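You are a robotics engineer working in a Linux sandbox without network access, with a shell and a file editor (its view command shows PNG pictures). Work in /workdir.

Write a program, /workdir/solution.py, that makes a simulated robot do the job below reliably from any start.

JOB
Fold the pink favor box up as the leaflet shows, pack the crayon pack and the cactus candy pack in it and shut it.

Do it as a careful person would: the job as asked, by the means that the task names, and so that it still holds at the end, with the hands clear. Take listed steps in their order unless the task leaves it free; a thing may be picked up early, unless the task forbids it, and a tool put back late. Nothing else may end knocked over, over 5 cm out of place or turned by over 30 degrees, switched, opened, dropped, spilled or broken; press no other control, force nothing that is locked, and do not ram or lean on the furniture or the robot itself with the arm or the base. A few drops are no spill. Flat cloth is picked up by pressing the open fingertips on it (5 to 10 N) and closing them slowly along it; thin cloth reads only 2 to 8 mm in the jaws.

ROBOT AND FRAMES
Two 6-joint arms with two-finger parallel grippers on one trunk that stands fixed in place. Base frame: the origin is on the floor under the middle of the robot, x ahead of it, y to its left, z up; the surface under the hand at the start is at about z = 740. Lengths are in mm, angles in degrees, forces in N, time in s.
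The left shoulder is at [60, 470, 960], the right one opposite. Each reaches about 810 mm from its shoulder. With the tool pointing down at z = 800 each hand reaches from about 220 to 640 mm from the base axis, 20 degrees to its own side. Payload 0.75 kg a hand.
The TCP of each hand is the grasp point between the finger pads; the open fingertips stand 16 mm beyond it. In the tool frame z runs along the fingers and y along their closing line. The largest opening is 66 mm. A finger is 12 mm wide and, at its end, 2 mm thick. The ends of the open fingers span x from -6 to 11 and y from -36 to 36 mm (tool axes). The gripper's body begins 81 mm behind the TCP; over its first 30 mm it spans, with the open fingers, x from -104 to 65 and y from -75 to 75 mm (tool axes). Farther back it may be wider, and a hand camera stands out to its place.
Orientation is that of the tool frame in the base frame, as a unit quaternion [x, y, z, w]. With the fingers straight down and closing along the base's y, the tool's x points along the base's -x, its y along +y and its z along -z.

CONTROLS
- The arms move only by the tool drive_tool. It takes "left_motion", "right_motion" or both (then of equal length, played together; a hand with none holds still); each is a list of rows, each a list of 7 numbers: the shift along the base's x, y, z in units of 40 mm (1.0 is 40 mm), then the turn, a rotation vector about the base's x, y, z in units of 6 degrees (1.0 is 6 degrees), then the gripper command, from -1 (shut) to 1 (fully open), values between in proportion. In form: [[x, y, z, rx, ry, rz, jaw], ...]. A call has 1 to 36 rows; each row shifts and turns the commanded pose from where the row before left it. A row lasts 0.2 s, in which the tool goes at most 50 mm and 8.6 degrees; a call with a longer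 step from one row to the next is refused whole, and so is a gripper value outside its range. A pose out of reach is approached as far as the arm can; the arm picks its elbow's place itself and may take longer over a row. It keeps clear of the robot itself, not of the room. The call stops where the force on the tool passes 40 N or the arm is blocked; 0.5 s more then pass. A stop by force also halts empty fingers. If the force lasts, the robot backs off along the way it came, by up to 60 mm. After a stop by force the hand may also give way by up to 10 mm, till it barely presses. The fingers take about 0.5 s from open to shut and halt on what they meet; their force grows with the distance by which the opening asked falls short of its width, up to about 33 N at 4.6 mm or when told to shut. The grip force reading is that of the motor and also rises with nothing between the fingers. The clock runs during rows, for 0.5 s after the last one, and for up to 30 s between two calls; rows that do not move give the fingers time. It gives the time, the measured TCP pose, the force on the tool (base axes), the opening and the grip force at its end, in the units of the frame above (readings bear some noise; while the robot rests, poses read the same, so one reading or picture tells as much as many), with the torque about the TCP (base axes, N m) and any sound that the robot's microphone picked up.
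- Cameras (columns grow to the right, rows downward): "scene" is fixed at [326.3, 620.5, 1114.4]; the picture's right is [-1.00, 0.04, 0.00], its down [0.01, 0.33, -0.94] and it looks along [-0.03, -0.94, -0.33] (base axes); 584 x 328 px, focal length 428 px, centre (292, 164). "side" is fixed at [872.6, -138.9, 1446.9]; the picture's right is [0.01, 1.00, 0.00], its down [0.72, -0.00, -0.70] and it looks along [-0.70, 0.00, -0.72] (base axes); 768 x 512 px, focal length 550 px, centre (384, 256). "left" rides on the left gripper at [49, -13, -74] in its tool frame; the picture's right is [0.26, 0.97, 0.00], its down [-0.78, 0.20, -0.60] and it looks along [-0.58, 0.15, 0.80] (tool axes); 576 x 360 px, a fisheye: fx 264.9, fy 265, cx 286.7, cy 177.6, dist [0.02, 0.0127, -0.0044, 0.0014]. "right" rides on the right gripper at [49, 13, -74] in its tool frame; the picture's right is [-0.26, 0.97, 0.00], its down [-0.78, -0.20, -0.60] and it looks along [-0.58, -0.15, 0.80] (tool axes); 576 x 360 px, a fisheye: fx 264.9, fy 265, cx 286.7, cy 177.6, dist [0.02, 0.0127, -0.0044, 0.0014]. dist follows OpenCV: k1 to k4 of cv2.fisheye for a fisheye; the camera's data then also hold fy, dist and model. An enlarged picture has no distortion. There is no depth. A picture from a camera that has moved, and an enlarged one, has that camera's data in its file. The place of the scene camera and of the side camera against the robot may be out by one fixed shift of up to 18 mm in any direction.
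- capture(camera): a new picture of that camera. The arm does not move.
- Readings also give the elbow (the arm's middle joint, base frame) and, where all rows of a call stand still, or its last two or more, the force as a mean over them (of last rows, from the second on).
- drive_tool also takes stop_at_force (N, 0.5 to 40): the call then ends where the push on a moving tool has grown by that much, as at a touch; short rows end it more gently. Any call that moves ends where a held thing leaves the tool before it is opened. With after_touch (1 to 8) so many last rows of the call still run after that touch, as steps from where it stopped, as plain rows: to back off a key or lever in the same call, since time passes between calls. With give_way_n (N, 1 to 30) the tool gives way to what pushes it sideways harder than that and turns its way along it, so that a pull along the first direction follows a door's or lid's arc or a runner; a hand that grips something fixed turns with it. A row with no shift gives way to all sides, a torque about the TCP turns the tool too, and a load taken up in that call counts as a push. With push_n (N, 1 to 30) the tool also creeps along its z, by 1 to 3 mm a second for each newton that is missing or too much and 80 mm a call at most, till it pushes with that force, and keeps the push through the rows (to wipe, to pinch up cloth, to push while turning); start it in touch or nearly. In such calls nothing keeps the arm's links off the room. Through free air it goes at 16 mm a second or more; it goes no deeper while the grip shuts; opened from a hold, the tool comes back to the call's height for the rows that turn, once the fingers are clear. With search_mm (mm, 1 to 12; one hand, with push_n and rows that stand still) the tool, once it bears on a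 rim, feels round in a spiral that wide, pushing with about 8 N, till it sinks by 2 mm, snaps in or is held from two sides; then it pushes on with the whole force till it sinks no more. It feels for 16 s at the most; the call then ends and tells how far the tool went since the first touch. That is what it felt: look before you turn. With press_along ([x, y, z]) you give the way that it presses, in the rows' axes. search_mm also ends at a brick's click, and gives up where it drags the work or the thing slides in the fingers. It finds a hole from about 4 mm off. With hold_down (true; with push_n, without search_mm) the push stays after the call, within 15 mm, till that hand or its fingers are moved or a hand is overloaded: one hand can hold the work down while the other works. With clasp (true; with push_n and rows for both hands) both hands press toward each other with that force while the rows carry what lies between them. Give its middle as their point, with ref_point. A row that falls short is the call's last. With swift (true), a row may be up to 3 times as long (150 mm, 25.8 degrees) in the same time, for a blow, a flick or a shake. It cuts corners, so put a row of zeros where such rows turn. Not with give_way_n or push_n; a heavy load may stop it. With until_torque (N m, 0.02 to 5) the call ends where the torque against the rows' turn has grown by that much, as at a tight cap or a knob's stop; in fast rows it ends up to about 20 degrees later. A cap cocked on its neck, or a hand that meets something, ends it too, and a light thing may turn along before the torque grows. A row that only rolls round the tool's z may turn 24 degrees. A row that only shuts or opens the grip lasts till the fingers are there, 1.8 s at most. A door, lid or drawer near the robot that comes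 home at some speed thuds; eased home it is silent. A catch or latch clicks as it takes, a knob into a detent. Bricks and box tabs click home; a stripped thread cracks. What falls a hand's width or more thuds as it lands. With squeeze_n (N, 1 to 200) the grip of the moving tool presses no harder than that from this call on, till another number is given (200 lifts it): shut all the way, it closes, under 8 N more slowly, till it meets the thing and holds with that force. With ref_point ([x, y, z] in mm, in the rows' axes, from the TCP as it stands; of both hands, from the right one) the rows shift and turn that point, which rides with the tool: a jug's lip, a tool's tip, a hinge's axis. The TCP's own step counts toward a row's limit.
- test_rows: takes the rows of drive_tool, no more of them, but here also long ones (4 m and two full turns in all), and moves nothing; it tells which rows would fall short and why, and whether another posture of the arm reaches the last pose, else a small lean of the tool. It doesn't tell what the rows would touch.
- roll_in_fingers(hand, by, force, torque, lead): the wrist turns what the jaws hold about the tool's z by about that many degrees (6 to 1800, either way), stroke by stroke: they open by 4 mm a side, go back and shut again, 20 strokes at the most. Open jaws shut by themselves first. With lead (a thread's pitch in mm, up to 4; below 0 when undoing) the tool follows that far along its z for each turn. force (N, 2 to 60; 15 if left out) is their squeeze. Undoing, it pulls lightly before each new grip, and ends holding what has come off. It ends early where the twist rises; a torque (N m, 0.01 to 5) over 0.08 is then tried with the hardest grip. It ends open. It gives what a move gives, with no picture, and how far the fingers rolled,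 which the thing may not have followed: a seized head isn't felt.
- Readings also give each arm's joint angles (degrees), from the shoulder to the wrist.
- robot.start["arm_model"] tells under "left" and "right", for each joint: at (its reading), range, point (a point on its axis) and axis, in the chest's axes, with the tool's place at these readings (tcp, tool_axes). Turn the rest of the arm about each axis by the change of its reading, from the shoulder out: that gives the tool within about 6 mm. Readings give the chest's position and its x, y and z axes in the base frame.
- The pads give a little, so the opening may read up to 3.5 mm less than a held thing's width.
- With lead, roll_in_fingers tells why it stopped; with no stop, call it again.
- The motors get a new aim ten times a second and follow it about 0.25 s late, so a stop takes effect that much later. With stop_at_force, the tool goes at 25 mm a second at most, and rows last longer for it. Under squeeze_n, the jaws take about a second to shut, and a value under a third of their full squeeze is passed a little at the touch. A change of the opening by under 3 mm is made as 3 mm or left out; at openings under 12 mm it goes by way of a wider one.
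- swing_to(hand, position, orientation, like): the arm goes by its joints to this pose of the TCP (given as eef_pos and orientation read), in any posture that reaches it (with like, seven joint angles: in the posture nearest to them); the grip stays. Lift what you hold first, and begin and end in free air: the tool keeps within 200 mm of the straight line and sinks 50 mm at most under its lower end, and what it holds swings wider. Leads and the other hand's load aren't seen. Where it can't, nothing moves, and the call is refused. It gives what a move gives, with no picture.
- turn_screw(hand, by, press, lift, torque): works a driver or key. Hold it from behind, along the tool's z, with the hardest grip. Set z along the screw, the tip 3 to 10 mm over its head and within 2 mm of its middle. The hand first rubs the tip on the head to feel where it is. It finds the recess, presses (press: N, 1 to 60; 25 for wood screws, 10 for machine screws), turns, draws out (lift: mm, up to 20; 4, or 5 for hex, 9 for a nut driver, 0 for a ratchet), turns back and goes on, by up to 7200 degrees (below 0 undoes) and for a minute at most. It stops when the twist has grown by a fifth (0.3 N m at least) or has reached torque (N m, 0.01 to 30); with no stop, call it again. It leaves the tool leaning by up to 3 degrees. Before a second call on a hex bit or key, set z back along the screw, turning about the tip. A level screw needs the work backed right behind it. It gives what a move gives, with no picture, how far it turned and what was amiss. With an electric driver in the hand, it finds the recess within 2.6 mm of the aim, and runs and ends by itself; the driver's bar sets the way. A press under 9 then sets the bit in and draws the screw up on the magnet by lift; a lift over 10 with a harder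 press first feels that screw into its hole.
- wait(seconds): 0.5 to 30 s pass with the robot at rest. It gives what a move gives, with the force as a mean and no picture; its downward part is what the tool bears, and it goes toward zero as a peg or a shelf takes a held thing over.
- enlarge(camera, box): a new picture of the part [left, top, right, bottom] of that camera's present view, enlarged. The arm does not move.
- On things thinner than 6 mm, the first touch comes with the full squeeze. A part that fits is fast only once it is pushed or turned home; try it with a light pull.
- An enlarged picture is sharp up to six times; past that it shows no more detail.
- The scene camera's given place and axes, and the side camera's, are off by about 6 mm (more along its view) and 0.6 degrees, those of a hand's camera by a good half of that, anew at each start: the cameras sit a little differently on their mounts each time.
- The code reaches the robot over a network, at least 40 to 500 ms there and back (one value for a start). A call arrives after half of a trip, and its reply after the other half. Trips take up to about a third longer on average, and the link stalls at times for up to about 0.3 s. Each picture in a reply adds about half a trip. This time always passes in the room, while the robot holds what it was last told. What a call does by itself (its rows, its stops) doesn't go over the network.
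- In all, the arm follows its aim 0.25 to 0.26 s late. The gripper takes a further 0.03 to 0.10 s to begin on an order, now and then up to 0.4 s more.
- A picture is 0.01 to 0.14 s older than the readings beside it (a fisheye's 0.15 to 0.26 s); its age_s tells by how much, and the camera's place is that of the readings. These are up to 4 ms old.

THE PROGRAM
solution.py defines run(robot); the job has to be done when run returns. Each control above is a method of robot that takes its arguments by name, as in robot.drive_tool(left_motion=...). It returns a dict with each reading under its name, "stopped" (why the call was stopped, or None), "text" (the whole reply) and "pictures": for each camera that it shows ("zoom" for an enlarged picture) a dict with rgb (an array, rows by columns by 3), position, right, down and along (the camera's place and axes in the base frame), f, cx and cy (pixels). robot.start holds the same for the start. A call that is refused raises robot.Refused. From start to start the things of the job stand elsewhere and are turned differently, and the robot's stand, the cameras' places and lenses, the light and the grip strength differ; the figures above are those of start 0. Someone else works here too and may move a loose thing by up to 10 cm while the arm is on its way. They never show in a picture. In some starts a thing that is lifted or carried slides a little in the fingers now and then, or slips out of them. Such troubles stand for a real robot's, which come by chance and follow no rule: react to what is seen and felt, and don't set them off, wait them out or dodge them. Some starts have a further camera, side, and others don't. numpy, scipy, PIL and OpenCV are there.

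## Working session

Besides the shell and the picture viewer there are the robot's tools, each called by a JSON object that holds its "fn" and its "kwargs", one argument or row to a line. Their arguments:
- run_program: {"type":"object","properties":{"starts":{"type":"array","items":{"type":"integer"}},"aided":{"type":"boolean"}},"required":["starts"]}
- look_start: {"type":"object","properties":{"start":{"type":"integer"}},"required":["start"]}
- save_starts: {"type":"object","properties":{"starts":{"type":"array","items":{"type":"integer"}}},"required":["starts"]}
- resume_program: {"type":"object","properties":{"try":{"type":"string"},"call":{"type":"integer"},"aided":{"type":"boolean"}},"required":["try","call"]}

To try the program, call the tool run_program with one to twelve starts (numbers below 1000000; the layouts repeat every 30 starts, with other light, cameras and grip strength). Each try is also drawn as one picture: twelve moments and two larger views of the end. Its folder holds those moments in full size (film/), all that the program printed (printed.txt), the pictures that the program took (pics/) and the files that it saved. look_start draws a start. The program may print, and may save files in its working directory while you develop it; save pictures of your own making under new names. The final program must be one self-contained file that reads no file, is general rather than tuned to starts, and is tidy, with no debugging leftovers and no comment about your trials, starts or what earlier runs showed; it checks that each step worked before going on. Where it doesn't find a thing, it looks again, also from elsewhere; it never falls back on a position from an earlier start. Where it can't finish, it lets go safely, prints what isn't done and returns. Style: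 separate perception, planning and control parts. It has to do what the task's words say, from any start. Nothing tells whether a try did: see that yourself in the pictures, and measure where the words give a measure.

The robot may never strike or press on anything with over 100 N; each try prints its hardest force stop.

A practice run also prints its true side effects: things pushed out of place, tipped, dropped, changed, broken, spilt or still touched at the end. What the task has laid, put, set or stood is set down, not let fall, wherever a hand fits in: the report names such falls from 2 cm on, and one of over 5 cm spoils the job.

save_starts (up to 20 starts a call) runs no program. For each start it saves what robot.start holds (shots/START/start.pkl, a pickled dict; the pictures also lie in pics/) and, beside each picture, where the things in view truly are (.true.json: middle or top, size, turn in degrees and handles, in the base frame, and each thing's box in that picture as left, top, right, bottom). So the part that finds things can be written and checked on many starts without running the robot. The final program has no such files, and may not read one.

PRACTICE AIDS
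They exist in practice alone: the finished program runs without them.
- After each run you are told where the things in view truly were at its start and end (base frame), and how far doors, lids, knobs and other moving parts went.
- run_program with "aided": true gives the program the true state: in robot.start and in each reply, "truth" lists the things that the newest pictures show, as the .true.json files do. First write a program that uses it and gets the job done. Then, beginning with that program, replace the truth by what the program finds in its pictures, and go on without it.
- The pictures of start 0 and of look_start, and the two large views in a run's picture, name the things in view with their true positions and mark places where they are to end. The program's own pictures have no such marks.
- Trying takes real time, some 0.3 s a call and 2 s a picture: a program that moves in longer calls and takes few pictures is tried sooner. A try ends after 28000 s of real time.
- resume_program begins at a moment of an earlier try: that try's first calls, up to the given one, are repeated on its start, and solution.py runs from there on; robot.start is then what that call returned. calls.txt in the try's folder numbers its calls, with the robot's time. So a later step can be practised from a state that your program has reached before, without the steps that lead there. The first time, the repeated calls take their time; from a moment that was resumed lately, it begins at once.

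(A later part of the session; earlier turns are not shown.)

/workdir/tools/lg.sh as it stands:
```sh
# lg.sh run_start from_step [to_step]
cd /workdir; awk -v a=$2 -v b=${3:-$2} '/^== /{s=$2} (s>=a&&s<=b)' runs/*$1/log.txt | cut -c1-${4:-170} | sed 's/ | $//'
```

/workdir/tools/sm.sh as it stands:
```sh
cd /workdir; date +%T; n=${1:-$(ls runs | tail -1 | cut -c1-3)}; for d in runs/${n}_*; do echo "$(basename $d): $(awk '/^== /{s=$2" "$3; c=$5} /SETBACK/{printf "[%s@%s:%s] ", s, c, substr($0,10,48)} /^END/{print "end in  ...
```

```bash
cd /workdir; bash tools/sm.sh; bash tools/lg.sh 060_start10 6 20
```

```text
20:25:37
060_start0: [10 close_right_side@200: stopped in row 5 (right hand): the force on the] [10 close_right_side@230: the box has been moved] end in 10 close_right_side t=438 real=594
060_start10: [7 fold_ears@119: an ear stands out] end in 14 shut_lid t=694 real=922
060_start14: [6 fold_front@110: the front wall does not stand] [6 fold_front@134: the front wall does not stand] end in 6 fold_front t=274 real=324
060_start3: [2 straighten@38: a pose was out of reach] [2 straighten@43: a pose was out of reach] end in 2 straighten t=92 real=86
== 6 fold_front call 101 t=188 real=223
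#102 fold_front+12 l -66,59,83 e1,-1,7 r 19,81,69 e-1,1,-1
#103 fold_front+14 l -83,27,43 e2,1,-3 r 28,60,40 e0,0,0
  LOOK106 1451/0.97 d 0,-1,0 -1,-1,1 box 4,2,1
#108 fold_front+14 l -86,27,42 e-1,1,-3 r 28,58,41 e0,-2,1
#110 fold_front+15 l -76,27,13 e6,1,1 r 29,43,12 e1,-1,0
#111 fold_front+16 r 30,42,8 e2,-2,3
#112 fold_front+17 l -49,26,31 e-4,0,-5 | F=56
#114 fold_front+18 l -2,24,24 e-3,-2,11 F-11,13,18 | F=149 lfe=-38 rfe=-38 box=373,-1,-2
#115 fold_front+19 l -54,60,82 e-1,3,-2 | F=88 lfe=-17 rfe=-17
#116 fold_front+21 l -61,130,96 e-1,2,1 r -10,149,90 e0,-1,0
  LOOK119 1385/0.98 d -9,-3,0 0,1,0 box 3,2,1 F=86~1(87) lfe=-8~2(-17) rfe=-16~1(-17)
== 7 fold_ears call 119 t=224 real=269
#120 fold_ears+15 l -10,191,114 e0,1,-1 r -13,193,113 e-3,3,-2
#121 fold_ears+16 l -81,128,82 e1,0,2 r -9,43,89 e1,1,-1
  LOOK124 1201/0.93 d 0,0,0 1,0,0 box 3,2,1 lfe=-9~2(-17)
#126 fold_ears+16 l -79,129,80 e1,2,-1 r -9,42,90 e1,0,-1
#127 fold_ears+17 l -80,130,79 e1,3,-1 r -24,13,10 e-2,1,0 | F=84
#128 fold_ears+18 r -20,11,3 e2,-1,-1
#129 fold_ears+20 l -51,57,24 e0,3,0 | F=79 lfe=139 box=371,-2,-2
#130 fold_ears+21 l -55,55,23 e-5,1,-1 | F=82 lfe=172 box=373,-4,-3
#131 fold_ears+22 l -41,127,92 e0,2,0 | lfe=93
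#132 fold_ears+25 l 73,130,38 e-1,0,0
  LOOK135 799/0.98 d -4,4,-1 -1,-2,0 box 3,3,1 lfe=91~12(93)
#137 fold_ears+25 l 75,130,40 e1,0,2
#138 fold_ears+26 l 68,28,45 e-1,0,1 | box=373,-6,-4
#139 fold_ears+27 l 14,94,97 e-3,1,-2
#140 fold_ears+30 l -10,190,115 e0,0,0 r -10,151,101 e0,1,1
  LOOK143 1825/0.99 d -5,1,1 5,-2,0 box 3,3,0 F=84~1(82) lfe=90~12(93) lbe=2~1(1)
  SETBACK an ear stands out
#145 back_off+8 l -12,188,116 e-2,-2,1 r -11,191,116 e-1,1,1
  LOOK148 2006/0.98 d 0,0,0 -1,0,0 box 3,3,0 lfe=92~5(93)
== 7 fold_ears call 148 t=284 real=338
#149 fold_ears+15 l -13,192,114 e-3,2,-1 r -12,192,117 e-2,2,2
#150 fold_ears+16 l -86,129,77 e0,1,-2 r -11,42,88 e-1,0,-2
  LOOK153 1281/0.99 d -1,0,1 0,0,-1 box 4,2,0
#155 fold_ears+16 l -84,129,78 e2,1,0 r -9,43,88 e1,1,-2
#156 fold_ears+17 l -84,128,79 e2,1,0 r -22,13,9 e0,1,-1
#157 fold_ears+18 r -22,13,3 e0,1,-1
#158 fold_ears+25 l 72,131,39 e-2,1,1 | box=372,-8,-4
  LOOK161 790/0.97 d 0,1,-1 1,-1,0 box 4,3,1
#163 fold_ears+25 l 75,132,36 e1,2,-2
#164 fold_ears+26 l 68,29,45 e-1,2,1 | B=32 lbe=172
#165 fold_ears+27 l 16,94,96 e-1,2,-3 | B=34 lbe=91
#166 fold_ears+30 l -13,190,114 e-3,0,-1 r -11,150,101 e-1,0,1
  LOOK169 1928/0.98 d 1,0,0 1,-1,0 box 3,3,0 B=36~1(34) lbe=90~12(91)
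== 8 fold_ears call 169 t=324 real=382
#170 fold_ears+15 l -11,191,115 e-1,1,0 r -10,191,116 e0,1,1
#171 fold_ears+16 l -12,46,88 e-2,4,-2 r -87,131,75 e0,3,-3
  LOOK174 1210/0.99 d -2,1,-1 1,0,0 box 3,2,0 lbe=88~11(91)
#176 fold_ears+16 l -13,45,86 e-3,3,-3 r -86,126,77 e0,-2,-1
#177 fold_ears+17 l -23,13,11 e-1,1,1 r -87,127,75 e0,-1,-3
#178 fold_ears+18 l -25,13,1 e-3,1,-3
#179 fold_ears+18 l -25,13,1 e-3,1,0 F3,-4,22
#180 fold_ears+20 r -53,58,24 e1,4,0 | F=77 rfe=145
#181 fold_ears+21 r -55,56,24 e-3,2,0 w7.6 | F=81 rfe=172
#182 fold_ears+22 r -48,127,93 e0,2,0 | rfe=93
#183 fold_ears+25 r 75,129,34 e-1,0,0
  LOOK186 945/0.99 d 0,-1,0 -3,1,0 box 3,2,1 lbe=91~6(91) rfe=91~12(93)
#188 fold_ears+25 r 76,129,36 e0,-1,1
#189 fold_ears+26 r 71,28,42 e0,1,1 | B=21 rbe=172
#190 fold_ears+27 r 29,94,100 e1,1,-2 | B=32 rbe=92
  LOOK193 1131/0.99 d 0,0,0 -1,1,0 box 3,2,1 rfe=91~12(93) rbe=89~9(92)
== 9 close_left_side call 193 t=371 real=442
#194 close_left_+3 r 102,154,55 e0,1,0
  LOOK197 900/0.98 d 0,0,0 0,0,0 box 3,2,1 rfe=91~12(93)
#198 close_left_+3 r 101,152,56 e0,-1,1
#199 close_left_+4 r 30,85,45 e6,0,5 | B=89
#200 close_left_+7 r 54,61,36 e0,3,-1 w5.5 | B=86 L=-2 rbe=172 rw=21
#202 close_left_+9 l -12,190,118 e-2,0,3 | box=374,-5,-5
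  LOOK205 1338/0.98 d -4,-3,0 0,1,0 box 2,3,1 B=86~1(86) rfe=94~5(93) rbe=170~12(172)
#206 raise_side+5 l 18,207,62 e-3,0,-2
  LOOK209 1132/0.98 d -2,-1,-1 0,0,0 box 3,3,1 rbe=170~12(172)
#211 raise_side+5 l 21,208,63 e0,1,-1
#213 raise_side+6 l 32,200,32 e4,-2,1
#214 raise_side+7 r 54,61,59 e1,1,0 w5.3 | B=75 tilt=12
#215 raise_side+8 l 31,159,31 e3,0,0 | lo=3 rw=19
#216 raise_side+9 r 53,63,36 e0,3,-1 w5.3 | B=87 lo=8 lt=4 li=3 box=372,-7,-6 tilt=0
#217 raise_side+10 l -1,56,121 e-1,2,0 | lo=90 lt=7 li=6
#218 raise_side+11 l 6,173,129 e-1,0,-4 | lt=1 li=1
#219 roll_side+9 l -2,210,51 e-2,0,0 | lo=44
  LOOK222 485/0.99 d 2,1,1 3,-3,0 box 3,3,0 lo=44~13(44) rbe=170~12(172)
#223 roll_side+9 l 1,211,49 e0,0,-2
#224 roll_side+11 l 2,98,56 e1,1,8 | lfe=96 lbe=96 lo=91 lt=76 li=20
#225 roll_side+13 l -2,76,15 e-2,-3,5 | F=85 lfe=90 lbe=89 lo=89 lt=94 li=63
#226 roll_side+14 l -2,83,15 e-2,-2,5 w8.5 | lo=90 lt=69 li=111
  !! {'heard': 'click, click'}
#227 roll_side+15 l -5,83,3 e-5,-2,-1 w9.7 | F=88 lt=80 li=101
#228 roll_side+16 l -2,85,75 e-2,0,-1
#230 seat_side+1 l -12,81,64 e-2,-1,-2
#231 seat_side+2 l -12,81,57 e-2,-1,-1 | lt=89 li=91
#232 seat_side+3 l -10,80,81 e0,-2,-4
#233 close_left_+14 r -11,192,113 e-1,2,-2 | box=378,-1,-2
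  LOOK236 1110/0.93 d 1,-4,0 -18,4,1 box 2,2,1 lo=90~1(90) lt=91~12(89) li=90~12(91) rbe=100~11(172)
== 10 close_right_side call 236 t=464 real=588
#237 close_right+8 l -13,87,83 e-3,2,-2
  LOOK240 1283/0.96 d -1,-1,0 0,0,0 box 2,2,1 F=86~1(88) lt=95~7(89) li=92~8(91) rbe=106~7(172)
#242 close_right+8 l -5,76,92 e5,-9,7
#243 close_right+9 l -8,83,43 e2,-2,1 w8.7
#244 raise_side+5 r -4,208,65 e0,1,1 | li=92
  LOOK247 764/0.99 d 0,-1,0 1,1,0 box 2,3,1 lt=95~6(88) rbe=105~7(172)
#249 raise_side+5 r -6,207,63 e-2,0,-1
#250 raise_side+6 r -7,202,30 e-2,0,-1
#251 raise_side+7 l -12,91,44 e-2,0,-1 w8.7 | box=371,3,-3 tilt=7
#252 raise_side+8 r -5,160,30 e0,1,-1 | rbe=104
#253 raise_side+9 l -12,85,43 e-2,1,1 w8.8 | ro=6 rt=3 ri=2 box=374,3,-2 tilt=0
#254 raise_side+10 r 3,60,118 e3,6,-2 | L=-5 ro=91 rt=5 rw=92
#255 raise_side+11 r -1,174,133 e0,1,0 | L=-1 rt=1 rw=46
#256 roll_side+9 r -1,212,50 e-2,2,-1 | ro=44
  LOOK259 659/0.98 d 4,-3,0 0,3,1 box 3,3,1 lt=95~6(88) ro=46~1(44) rw=21~2(46)
#260 roll_side+9 r 0,211,52 e0,1,1
#261 roll_side+11 r 7,100,55 e7,2,7 | rfe=108 ro=91 rt=88 ri=8 rw=78 box=380,8,1
#262 roll_side+13 r 0,77,12 e0,-1,2 | rfe=89 rbe=89 ro=89 rt=98 ri=62
#263 roll_side+14 r 0,83,12 e0,-2,2 w8.5 | rt=69 ri=111 box=379,6,1
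  !! {'heard': 'click, click'}
#264 roll_side+15 r -2,84,5 e-2,-1,1 w9.4 | rt=80 ri=101
#265 roll_side+16 r 0,88,73 e0,3,-3
#266 close_right+12 l -13,191,116 e-3,1,1 | F=89 B=89
#268 seat_side+1 r -9,84,64 e0,2,-2 | rw=65 box=379,3,1
#269 seat_side+2 r -9,83,58 e1,1,0 F6,-7,25 | rt=89 ri=92
#270 seat_side+3 r -11,83,81 e-1,1,-4 | box=378,1,1
#271 close_right+14 r -9,191,115 e1,1,0 | rw=61 box=379,-9,5
  LOOK274 995/0.85 d 17,12,0 -23,-13,0 box 3,4,1 F=90~1(89) B=89~0(89) lt=95~6(88) rbe=105~7(90) ro=88~2(90) rt=92~12(89) ri=90~12(91) rw=23~2(61)
== 11 pack call 274 t=543 real=705
#275 pick+23 l 151,375,108 e-5,-1,-1
#278 pick+23 l 154,382,36 e0,2,-1
#280 pick+28 l 153,384,3 e-3,2,-4 w45.6 | cra=499,389,749,-150,0
#281 pack+4 l -1,192,22 e-1,2,0 w45.6 | cra=362,185,768,-175,0
  LOOK284 653/0.93 d -1,0,0 0,0,0 box 3,4,1 lt=95~6(88) rbe=105~7(90) rt=93~12(89) ri=90~12(91) rw=27~2(61)
#285 pack+7 l 2,30,79 e-1,1,1 w45.6 | cra=380,25,825,-175,1
#286 pack+9 l 1,31,10 e-2,2,1 w45.6 | cra=379,26,756,-175,0
#287 pack+10 l -13,191,115 e-3,1,0 | box=377,-4,4 cra=378,27,752,-176,0
  LOOK290 1002/0.93 d -2,-4,0 6,5,0 box 3,3,0 lt=96~6(88) rbe=106~7(90) rt=95~12(89) ri=90~12(91) rw=28~1(61)
== 12 pack call 290 t=574 real=737
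#291 pick+23 r 86,389,108 e-4,-2,-1
#294 pick+23 r 88,383,37 e1,-1,0
#296 pick+28 r 89,385,6 e-1,-1,-1 w49.1
#297 pack+4 r -1,192,21 e-1,2,-1 w49.1 | cac=391,-195,765,-176,0
  LOOK300 618/0.84 d 1,0,0 0,0,0 box 3,3,1 lt=95~6(88) rbe=106~7(90) rt=94~13(89) ri=90~12(91) rw=28~2(61)
#302 pack+7 r 1,28,78 e-3,0,-1 w49.1 | rw=89 box=370,69,11 cra=367,99,752,-168,0 cac=381,-32,822,-177,0
  !! {'stopped': 'stopped in row 7 (right hand): the held thing left the tool; the commanded pose is now the measured one'}
#304 pack+9 r 3,27,17 e0,-2,8 w29.5 | rw=77 box=380,65,7 tilt=2 cra=378,95,755,-172,2 cac=385,-35,770,-173,89
#305 pack+10 r -8,187,127 e2,-3,12 | rt=87 box=382,65,5 tilt=0 cra=381,96,752,-174,0 cac=385,-35,765,-175,90
  LOOK308 829/0.85 d -6,-69,0 -15,69,0 box 1,3,1 lt=96~6(88) rbe=106~7(90) rt=97~13(87) ri=90~12(93) rw=28~2(77)
== 13 fold_right_wing call 308 t=615 real=792
#309 fold_right_+2 l 54,169,125 e-2,-1,5 r 42,184,127 e2,-1,2
  LOOK312 942/0.85 d -2,0,0 -1,0,-1 box 2,3,1 lt=96~6(88) rbe=106~8(90) rt=99~12(87) ri=90~12(92) rw=28~2(77)
#314 fold_right_+2 l 56,170,119 e0,0,-1 r 40,184,126 e0,-1,1
#315 fold_right_+4 l 56,48,115 e-1,0,-1 w2.0 r 80,170,121 e0,0,1
#316 pinch_wing+5 r 80,113,116 e-1,1,0
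#317 pinch_wing+6 r 51,52,116 e1,2,0 | rw=144
#318 pinch_wing+8 r 54,51,116 e0,1,0 w5.7 | rw=172 cac=385,-37,765,-174,90
== 14 shut_lid call 318 t=639 real=820
#319 shut_lid+13 l 54,149,116 e-2,-1,0 | cra=384,96,752,-175,0
#320 pinch_wing+5 l 79,113,122 e-1,1,0 | box=384,66,4
#321 pinch_wing+6 l 50,51,126 e0,1,-2 w33.5 | lw=133 box=387,66,2 cra=388,97,752,-176,0 cac=385,-42,765,-168,90
#322 pinch_wing+8 l 55,51,126 e1,1,-2 w5.9 | lw=172 box=383,64,6 cra=383,95,752,-173,0
#323 shut_lid+15 r 42,151,145 e2,1,0 | rw=103 cra=383,93,752,-172,0
  LOOK326 749/0.99 d -1,1,0 -7,-2,0 box 2,3,1 lt=96~6(88) lw=170~12(172) rbe=106~8(90) rt=101~12(87) ri=90~12(92) rw=105~2(103)
#327 shut_lid+18 l 3,48,106 e1,-2,3 w6.3 r 0,160,191 e0,0,1 | B=91 L=41 box=382,57,8 cra=380,87,752,-171,0 cac=386,-44,765,-171,90
  LOOK330 463/0.99 d 4,5,0 1,-4,1 box 2,4,1 L=43~1(41) lt=96~6(88) lw=170~12(172) rbe=106~8(90) rt=102~12(87) ri=90~12(92)
#331 shut_lid+20 r -16,-13,167 e5,2,3 F16,-18,3 | L=44 T=3
#332 shut_lid+21 r 6,-17,89 e-6,-2,1 F-19,18,0 | L=49 T=116 box=398,65,17 cra=391,94,752,-162,0
#333 shut_lid+22 l -5,52,81 e6,2,0 w5.0 r -6,-13,68 e2,2,-1 | L=66 T=110 box=395,60,17 cra=388,90,752,-162,0 cac=387,-48,765,-168,90
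  LOOK336 616/0.98 d -5,1,0 -11,-2,0 box 0,4,1 L=66~1(66) T=111~3(110) lt=96~6(88) lw=170~12(172) rbe=106~8(90) rt=102~12(87) ri=90~12(92)
#337 shut_lid+24 r -50,12,86 e-14,7,1 | L=73 T=101 box=389,56,17 cra=381,86,752,-163,0 cac=387,-50,765,-165,90
#338 shut_lid+26 l -34,124,94 e2,-1,2 | L=81 T=97 lw=103 box=386,67,20 cra=377,99,752,-160,0
#339 shut_lid+27 r -45,17,58 e-11,14,-1 | L=89 T=91
#340 shut_lid+28 l -10,191,116 e0,1,1 r -10,191,115 e0,1,0
  LOOK343 697/0.96 d 15,-8,1 -5,7,-1 box 2,3,1 L=86~1(89) T=87~8(91) lt=96~6(88) lw=100~12(103) rbe=106~8(90) rt=99~8(87) ri=87~9(92)
END t=694 real=922 
```

```bash
cd /workdir; bash tools/lg.sh 060_start0 9 20; bash tools/lg.sh 060_start14 4 20
```

```text
== 9 close_left_side call 157 t=284 real=348
#158 close_left_+3 r 101,153,57 e-1,0,2
  LOOK161 577/0.99 d 0,1,0 1,-1,1 box 2,0,0 rfe=91~12(92)
#162 close_left_+3 r 102,152,57 e0,-1,1
#163 close_left_+4 r 30,85,44 e6,0,4 | B=89
#164 close_left_+7 r 52,62,36 e-1,4,-2 w4.9 | B=87 L=-2 rbe=172 rw=16 box=371,-5,-4
#166 close_left_+9 l -11,192,118 e-1,2,3 | box=374,-2,-4
  LOOK169 940/0.99 d -7,-3,0 3,0,0 box 1,-1,-1 B=87~1(87) rfe=93~5(92) rbe=170~12(172)
#170 raise_side+5 l 19,207,64 e-2,0,0
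  LOOK173 710/0.97 d -1,0,-1 0,0,0 box 1,-1,-1 rbe=165~2(172)
#175 raise_side+5 l 18,210,61 e-4,3,-3
#177 raise_side+6 l 32,199,32 e4,-3,2
#178 raise_side+7 r 56,59,58 e-1,1,-1 w4.9 | B=76 tilt=11
#179 raise_side+8 l 30,158,31 e2,-1,1 | lo=4
#180 raise_side+9 r 56,60,35 e-1,2,-2 w4.9 | B=88 lo=8 lt=4 li=3 box=372,-2,-4 tilt=0
#181 raise_side+10 l 0,57,120 e0,3,-1 | lo=90 lt=11 li=9
#182 raise_side+11 l 5,173,131 e-2,0,-1 | lt=1 li=1
#183 roll_side+9 l -2,215,48 e-3,4,-2 | lo=45
  LOOK186 424/0.96 d 3,1,0 1,-1,0 box 2,-2,0 lo=44~1(45) rbe=165~2(172)
#188 roll_side+9 l 1,211,52 e0,1,1 | lo=47
#189 roll_side+11 l 3,100,55 e3,2,7 | lfe=97 lbe=102 lo=91 lt=76 li=21
#190 roll_side+13 l -2,78,13 e-1,-1,3 | F=84 lfe=90 lbe=91 lo=89 lt=89 li=64
#191 roll_side+14 l 0,86,11 e0,1,1 w8.5 | lo=90 lt=70 li=110 box=374,-5,-4
#192 roll_side+15 l -2,86,3 e-2,1,-1 w9.5 | lt=77 li=103
#193 roll_side+16 l -1,88,73 e-1,3,-3
#194 seat_side+1 l -10,82,67 e0,0,1
  !! {'heard': 'click, click'}
#195 seat_side+2 l -9,84,58 e1,2,0 F11,-8,23 | lt=90 li=90
#196 seat_side+3 l -11,85,81 e-1,3,-4
#197 close_left_+14 r -11,190,115 e-1,0,0 | F=88 box=380,2,0
  LOOK200 1222/0.91 d -3,-5,0 -19,3,0 box 1,-1,-1 lfe=97~5(90) lo=89~1(90) lt=91~12(90) li=90~12(90) rbe=102~9(172) rw=17~1(16)
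== 10 close_right_side call 200 t=373 real=496
#201 close_right+8 l -11,87,84 e-1,2,-1
  LOOK204 1537/0.97 d 1,1,1 0,0,0 box 1,-1,-1 F=87~1(88) lfe=97~5(90) lt=93~12(90) li=90~12(90) rbe=102~7(172)
#206 close_right+8 l -8,81,84 e2,-4,-1
#207 close_right+9 l -9,82,41 e1,-3,-1 w8.6 | box=380,-3,0
#208 raise_side+5 r -6,208,63 e-3,1,-1
  LOOK211 1073/0.98 d 0,6,0 -2,-5,0 box 2,-1,0 lfe=97~5(90) lt=95~9(90) li=91~9(91) rbe=102~7(172)
#212 raise_side+5 r -4,207,63 e-1,0,-1
#213 raise_side+6 r -4,202,32 e1,0,1
#214 raise_side+7 l -11,97,43 e-1,0,-2 w8.5 | box=374,2,-2 tilt=7
#215 raise_side+8 r -5,159,30 e0,-1,-1 | rbe=103
#216 raise_side+9 l -11,93,41 e-2,3,-1 w8.6 | ro=6 rt=3 ri=2 box=377,2,0 tilt=0
#217 raise_side+10 r 3,59,118 e3,5,-2 | ro=90 ri=-1 rw=82
#218 raise_side+11 r -2,173,132 e-1,0,-1 | rw=40
#219 roll_side+9 r -1,211,50 e-2,1,-1 | ro=44
  LOOK222 765/0.92 d 2,-5,0 1,4,1 box 2,-1,0 lfe=97~5(90) ro=44~1(44) rw=16~1(40)
#224 roll_side+9 r -1,211,52 e-2,0,1
#225 roll_side+11 r 12,111,62 e12,13,14 F-12,28,20 w62.8 | rfe=117 rbe=118 ro=91 rt=29 ri=-6 rw=143 box=381,7,2
  !! {'stopped': 'stopped in row 5 (right hand): the force on the tool passed its limit at 40 N (the readings are from after the stop); the commanded pose 
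#226 roll_side+13 r 14,94,63 e0,0,0 | rfe=113 rbe=114 ri=-2 box=383,8,2
  SETBACK stopped in row 5 (right hand): the force on the tool passed its limit at 40 N (the reading
#227 back_off+8 l -8,185,124 e2,-5,9 r -11,188,123 e-1,-2,8 | rfe=92 rbe=103 ro=50 rt=16 ri=1 rw=79 box=353,27,-13 tilt=87
  LOOK230 494/0.34 d -71,-27,0 16,18,-1 box 59,-13,0 lfe=97~6(90) lt=97~7(88) rbe=12~2(103) rt=0~0(16) rw=16~2(79)
== 10 close_right_side call 230 t=432 real=586
#231 close_right+8 l -6,86,89 e4,1,4 | box=345,-23,-12
  LOOK234 364/0.26 d 0,52,0 -9,-52,0 box 60,-14,1 lfe=97~6(90) lt=97~6(88) rbe=12~2(103) rt=0~0(16) rw=16~2(79)
  SETBACK the box has been moved
END t=438 real=594 
== 4 crease_walls call 76 t=127 real=138
#77 crease_wall+4 l -40,21,68 e0,1,-2 r 172,141,85 e0,-1,-3
#78 crease_wall+6 l -70,-29,40 e-1,1,0 r 172,121,53 e0,0,1
  LOOK81 1867/0.98 d 0,0,2 -1,1,-1 box 2,0,-1
#83 crease_wall+6 l -71,-27,39 e-2,2,-1 r 172,121,53 e0,0,1
#85 crease_wall+7 l -65,-35,11 e4,-5,-2 r 172,115,32 e0,1,-1
#86 crease_wall+8 l -63,-36,5 e6,-6,1 F6,-12,23
#87 crease_wall+9 r 172,47,35 e2,3,-2 | F=2 B=2 rw=29 tilt=2
#88 crease_wall+10 r 46,61,197 e1,1,-4 | F=47 B=12 L=5 lo=3 ro=4 rw=20 box=306,-8,-2 tilt=48
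#89 crease_wall+12 r 153,45,67 e0,0,0 | F=17 B=1 L=1 box=324,-8,-2 tilt=12
#90 crease_wall+15 l -34,11,17 e-2,1,2 | lo=1 ro=1
#91 crease_wall+17 l -31,12,7 e1,2,2 | B=18 L=7 rw=22 box=326,-7,-1 tilt=1
#92 crease_wall+18 r 25,65,54 e7,1,4 | B=95 L=1 rw=20
#93 crease_wall+20 r 86,61,65 e-1,0,0 | B=45
#94 crease_wall+21 l -20,130,72 e0,0,2 r 1,170,80 e1,0,0
  LOOK97 1890/0.97 d -1,-3,0 0,1,1 box 1,-1,0 F=16~1(17) B=45~1(45) L=0~1(0)
== 5 slide call 97 t=171 real=195
#98 slide+19 l 0,116,60 e0,1,0 r 0,117,60 e0,2,0
  LOOK101 1662/0.97 d 1,1,0 0,1,-1 box 1,-1,0
#102 slide+19 l 0,116,61 e0,1,1 r -1,114,61 e-1,-1,1
#103 slide+20 l -2,115,13 e-2,0,1 r -1,115,12 e-1,0,0
#104 slide+21 l -3,118,3 e-3,3,0 r 0,116,3 e0,1,0
#105 slide+26 l 33,125,3 e-7,0,0 F-13,9,18 r 45,107,3 e-5,2,0 F-11,13,17 | B=42 box=365,-1,0
#106 slide+28 l 38,126,3 e-7,-1,0 r 50,106,3 e-5,3,0 F-13,13,18 | box=370,1,0
#107 slide+30 l 37,127,60 e-1,1,-1 r 50,107,61 e0,1,0
  LOOK110 1600/0.97 d -1,2,-1 -1,-1,0 box 2,-2,-1
== 6 fold_front call 110 t=190 real=218
#111 fold_front+12 l -68,61,80 e0,1,4 r 20,80,72 e0,0,2
#112 fold_front+14 l -84,28,44 e0,2,-2 r 28,62,38 e0,2,-2
  LOOK115 1748/0.98 d -2,0,0 -1,-1,1 box 2,-2,-1
#117 fold_front+14 l -87,27,43 e-3,1,-2 r 28,59,40 e0,-1,0
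#119 fold_front+15 l -80,26,11 e2,0,-1 r 28,44,13 e0,0,1
#120 fold_front+16 r 28,43,9 e0,-1,3 F-6,0,21 | box=372,2,1
#121 fold_front+16 r 28,45,10 e0,1,0 | box=371,0,1
#122 fold_front+17 l -51,27,27 e-5,1,-8 | F=45 box=381,-1,-4
#124 fold_front+18 l -3,28,10 e-4,2,-3 w31.5 | F=65 box=412,-8,-23
#125 fold_front+19 l -55,57,84 e-2,0,0 | F=34
#126 fold_front+21 l -61,127,97 e-1,-1,2 r -11,149,90 e-1,-1,0
  LOOK129 1485/0.98 d -87,-45,0 22,0,0 box 2,-2,0 F=34~2(34) lfe=0~1(0) rfe=-0~2(0)
  SETBACK the front wall does not stand
#131 back_off+8 l -11,193,115 e-1,3,0 r -11,190,115 e-1,0,0
  LOOK134 2211/0.98 d -1,1,-2 1,-1,0 box 2,-3,0
== 6 fold_front call 134 t=237 real=279
#135 fold_front+12 l -68,61,79 e0,1,3 r 20,79,69 e0,-1,-1
#136 fold_front+14 l -88,28,42 e-3,2,-3 r 28,61,40 e0,1,0
  LOOK139 1178/0.96 d 0,0,1 -1,0,0 box 2,-3,0
#141 fold_front+14 l -85,24,45 e-1,-2,-1 r 28,59,41 e0,-1,1
#143 fold_front+15 l -82,28,12 e1,2,0 r 28,45,11 e0,1,-1
#144 fold_front+16 r 29,42,9 e1,-2,3 | box=414,-5,-24
#145 fold_front+16 r 28,44,10 e0,0,0 | box=412,-7,-24
#146 fold_front+17 l -49,27,36 e-3,1,0 | F=61
#148 fold_front+18 l -2,27,12 e-3,1,-1 | F=66 B=40 box=451,-30,-43
#149 fold_front+19 l -54,57,82 e-2,0,-2 | F=36
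#150 fold_front+21 l -61,128,94 e-1,0,-1 r -10,150,90 e0,0,0
  LOOK153 1249/0.98 d -83,-37,-1 7,5,0 box 1,-3,-1 F=37~1(36) lfe=-0~1(0) rfe=-1~1(0)
  SETBACK the front wall does not stand
END t=274 real=324 
```

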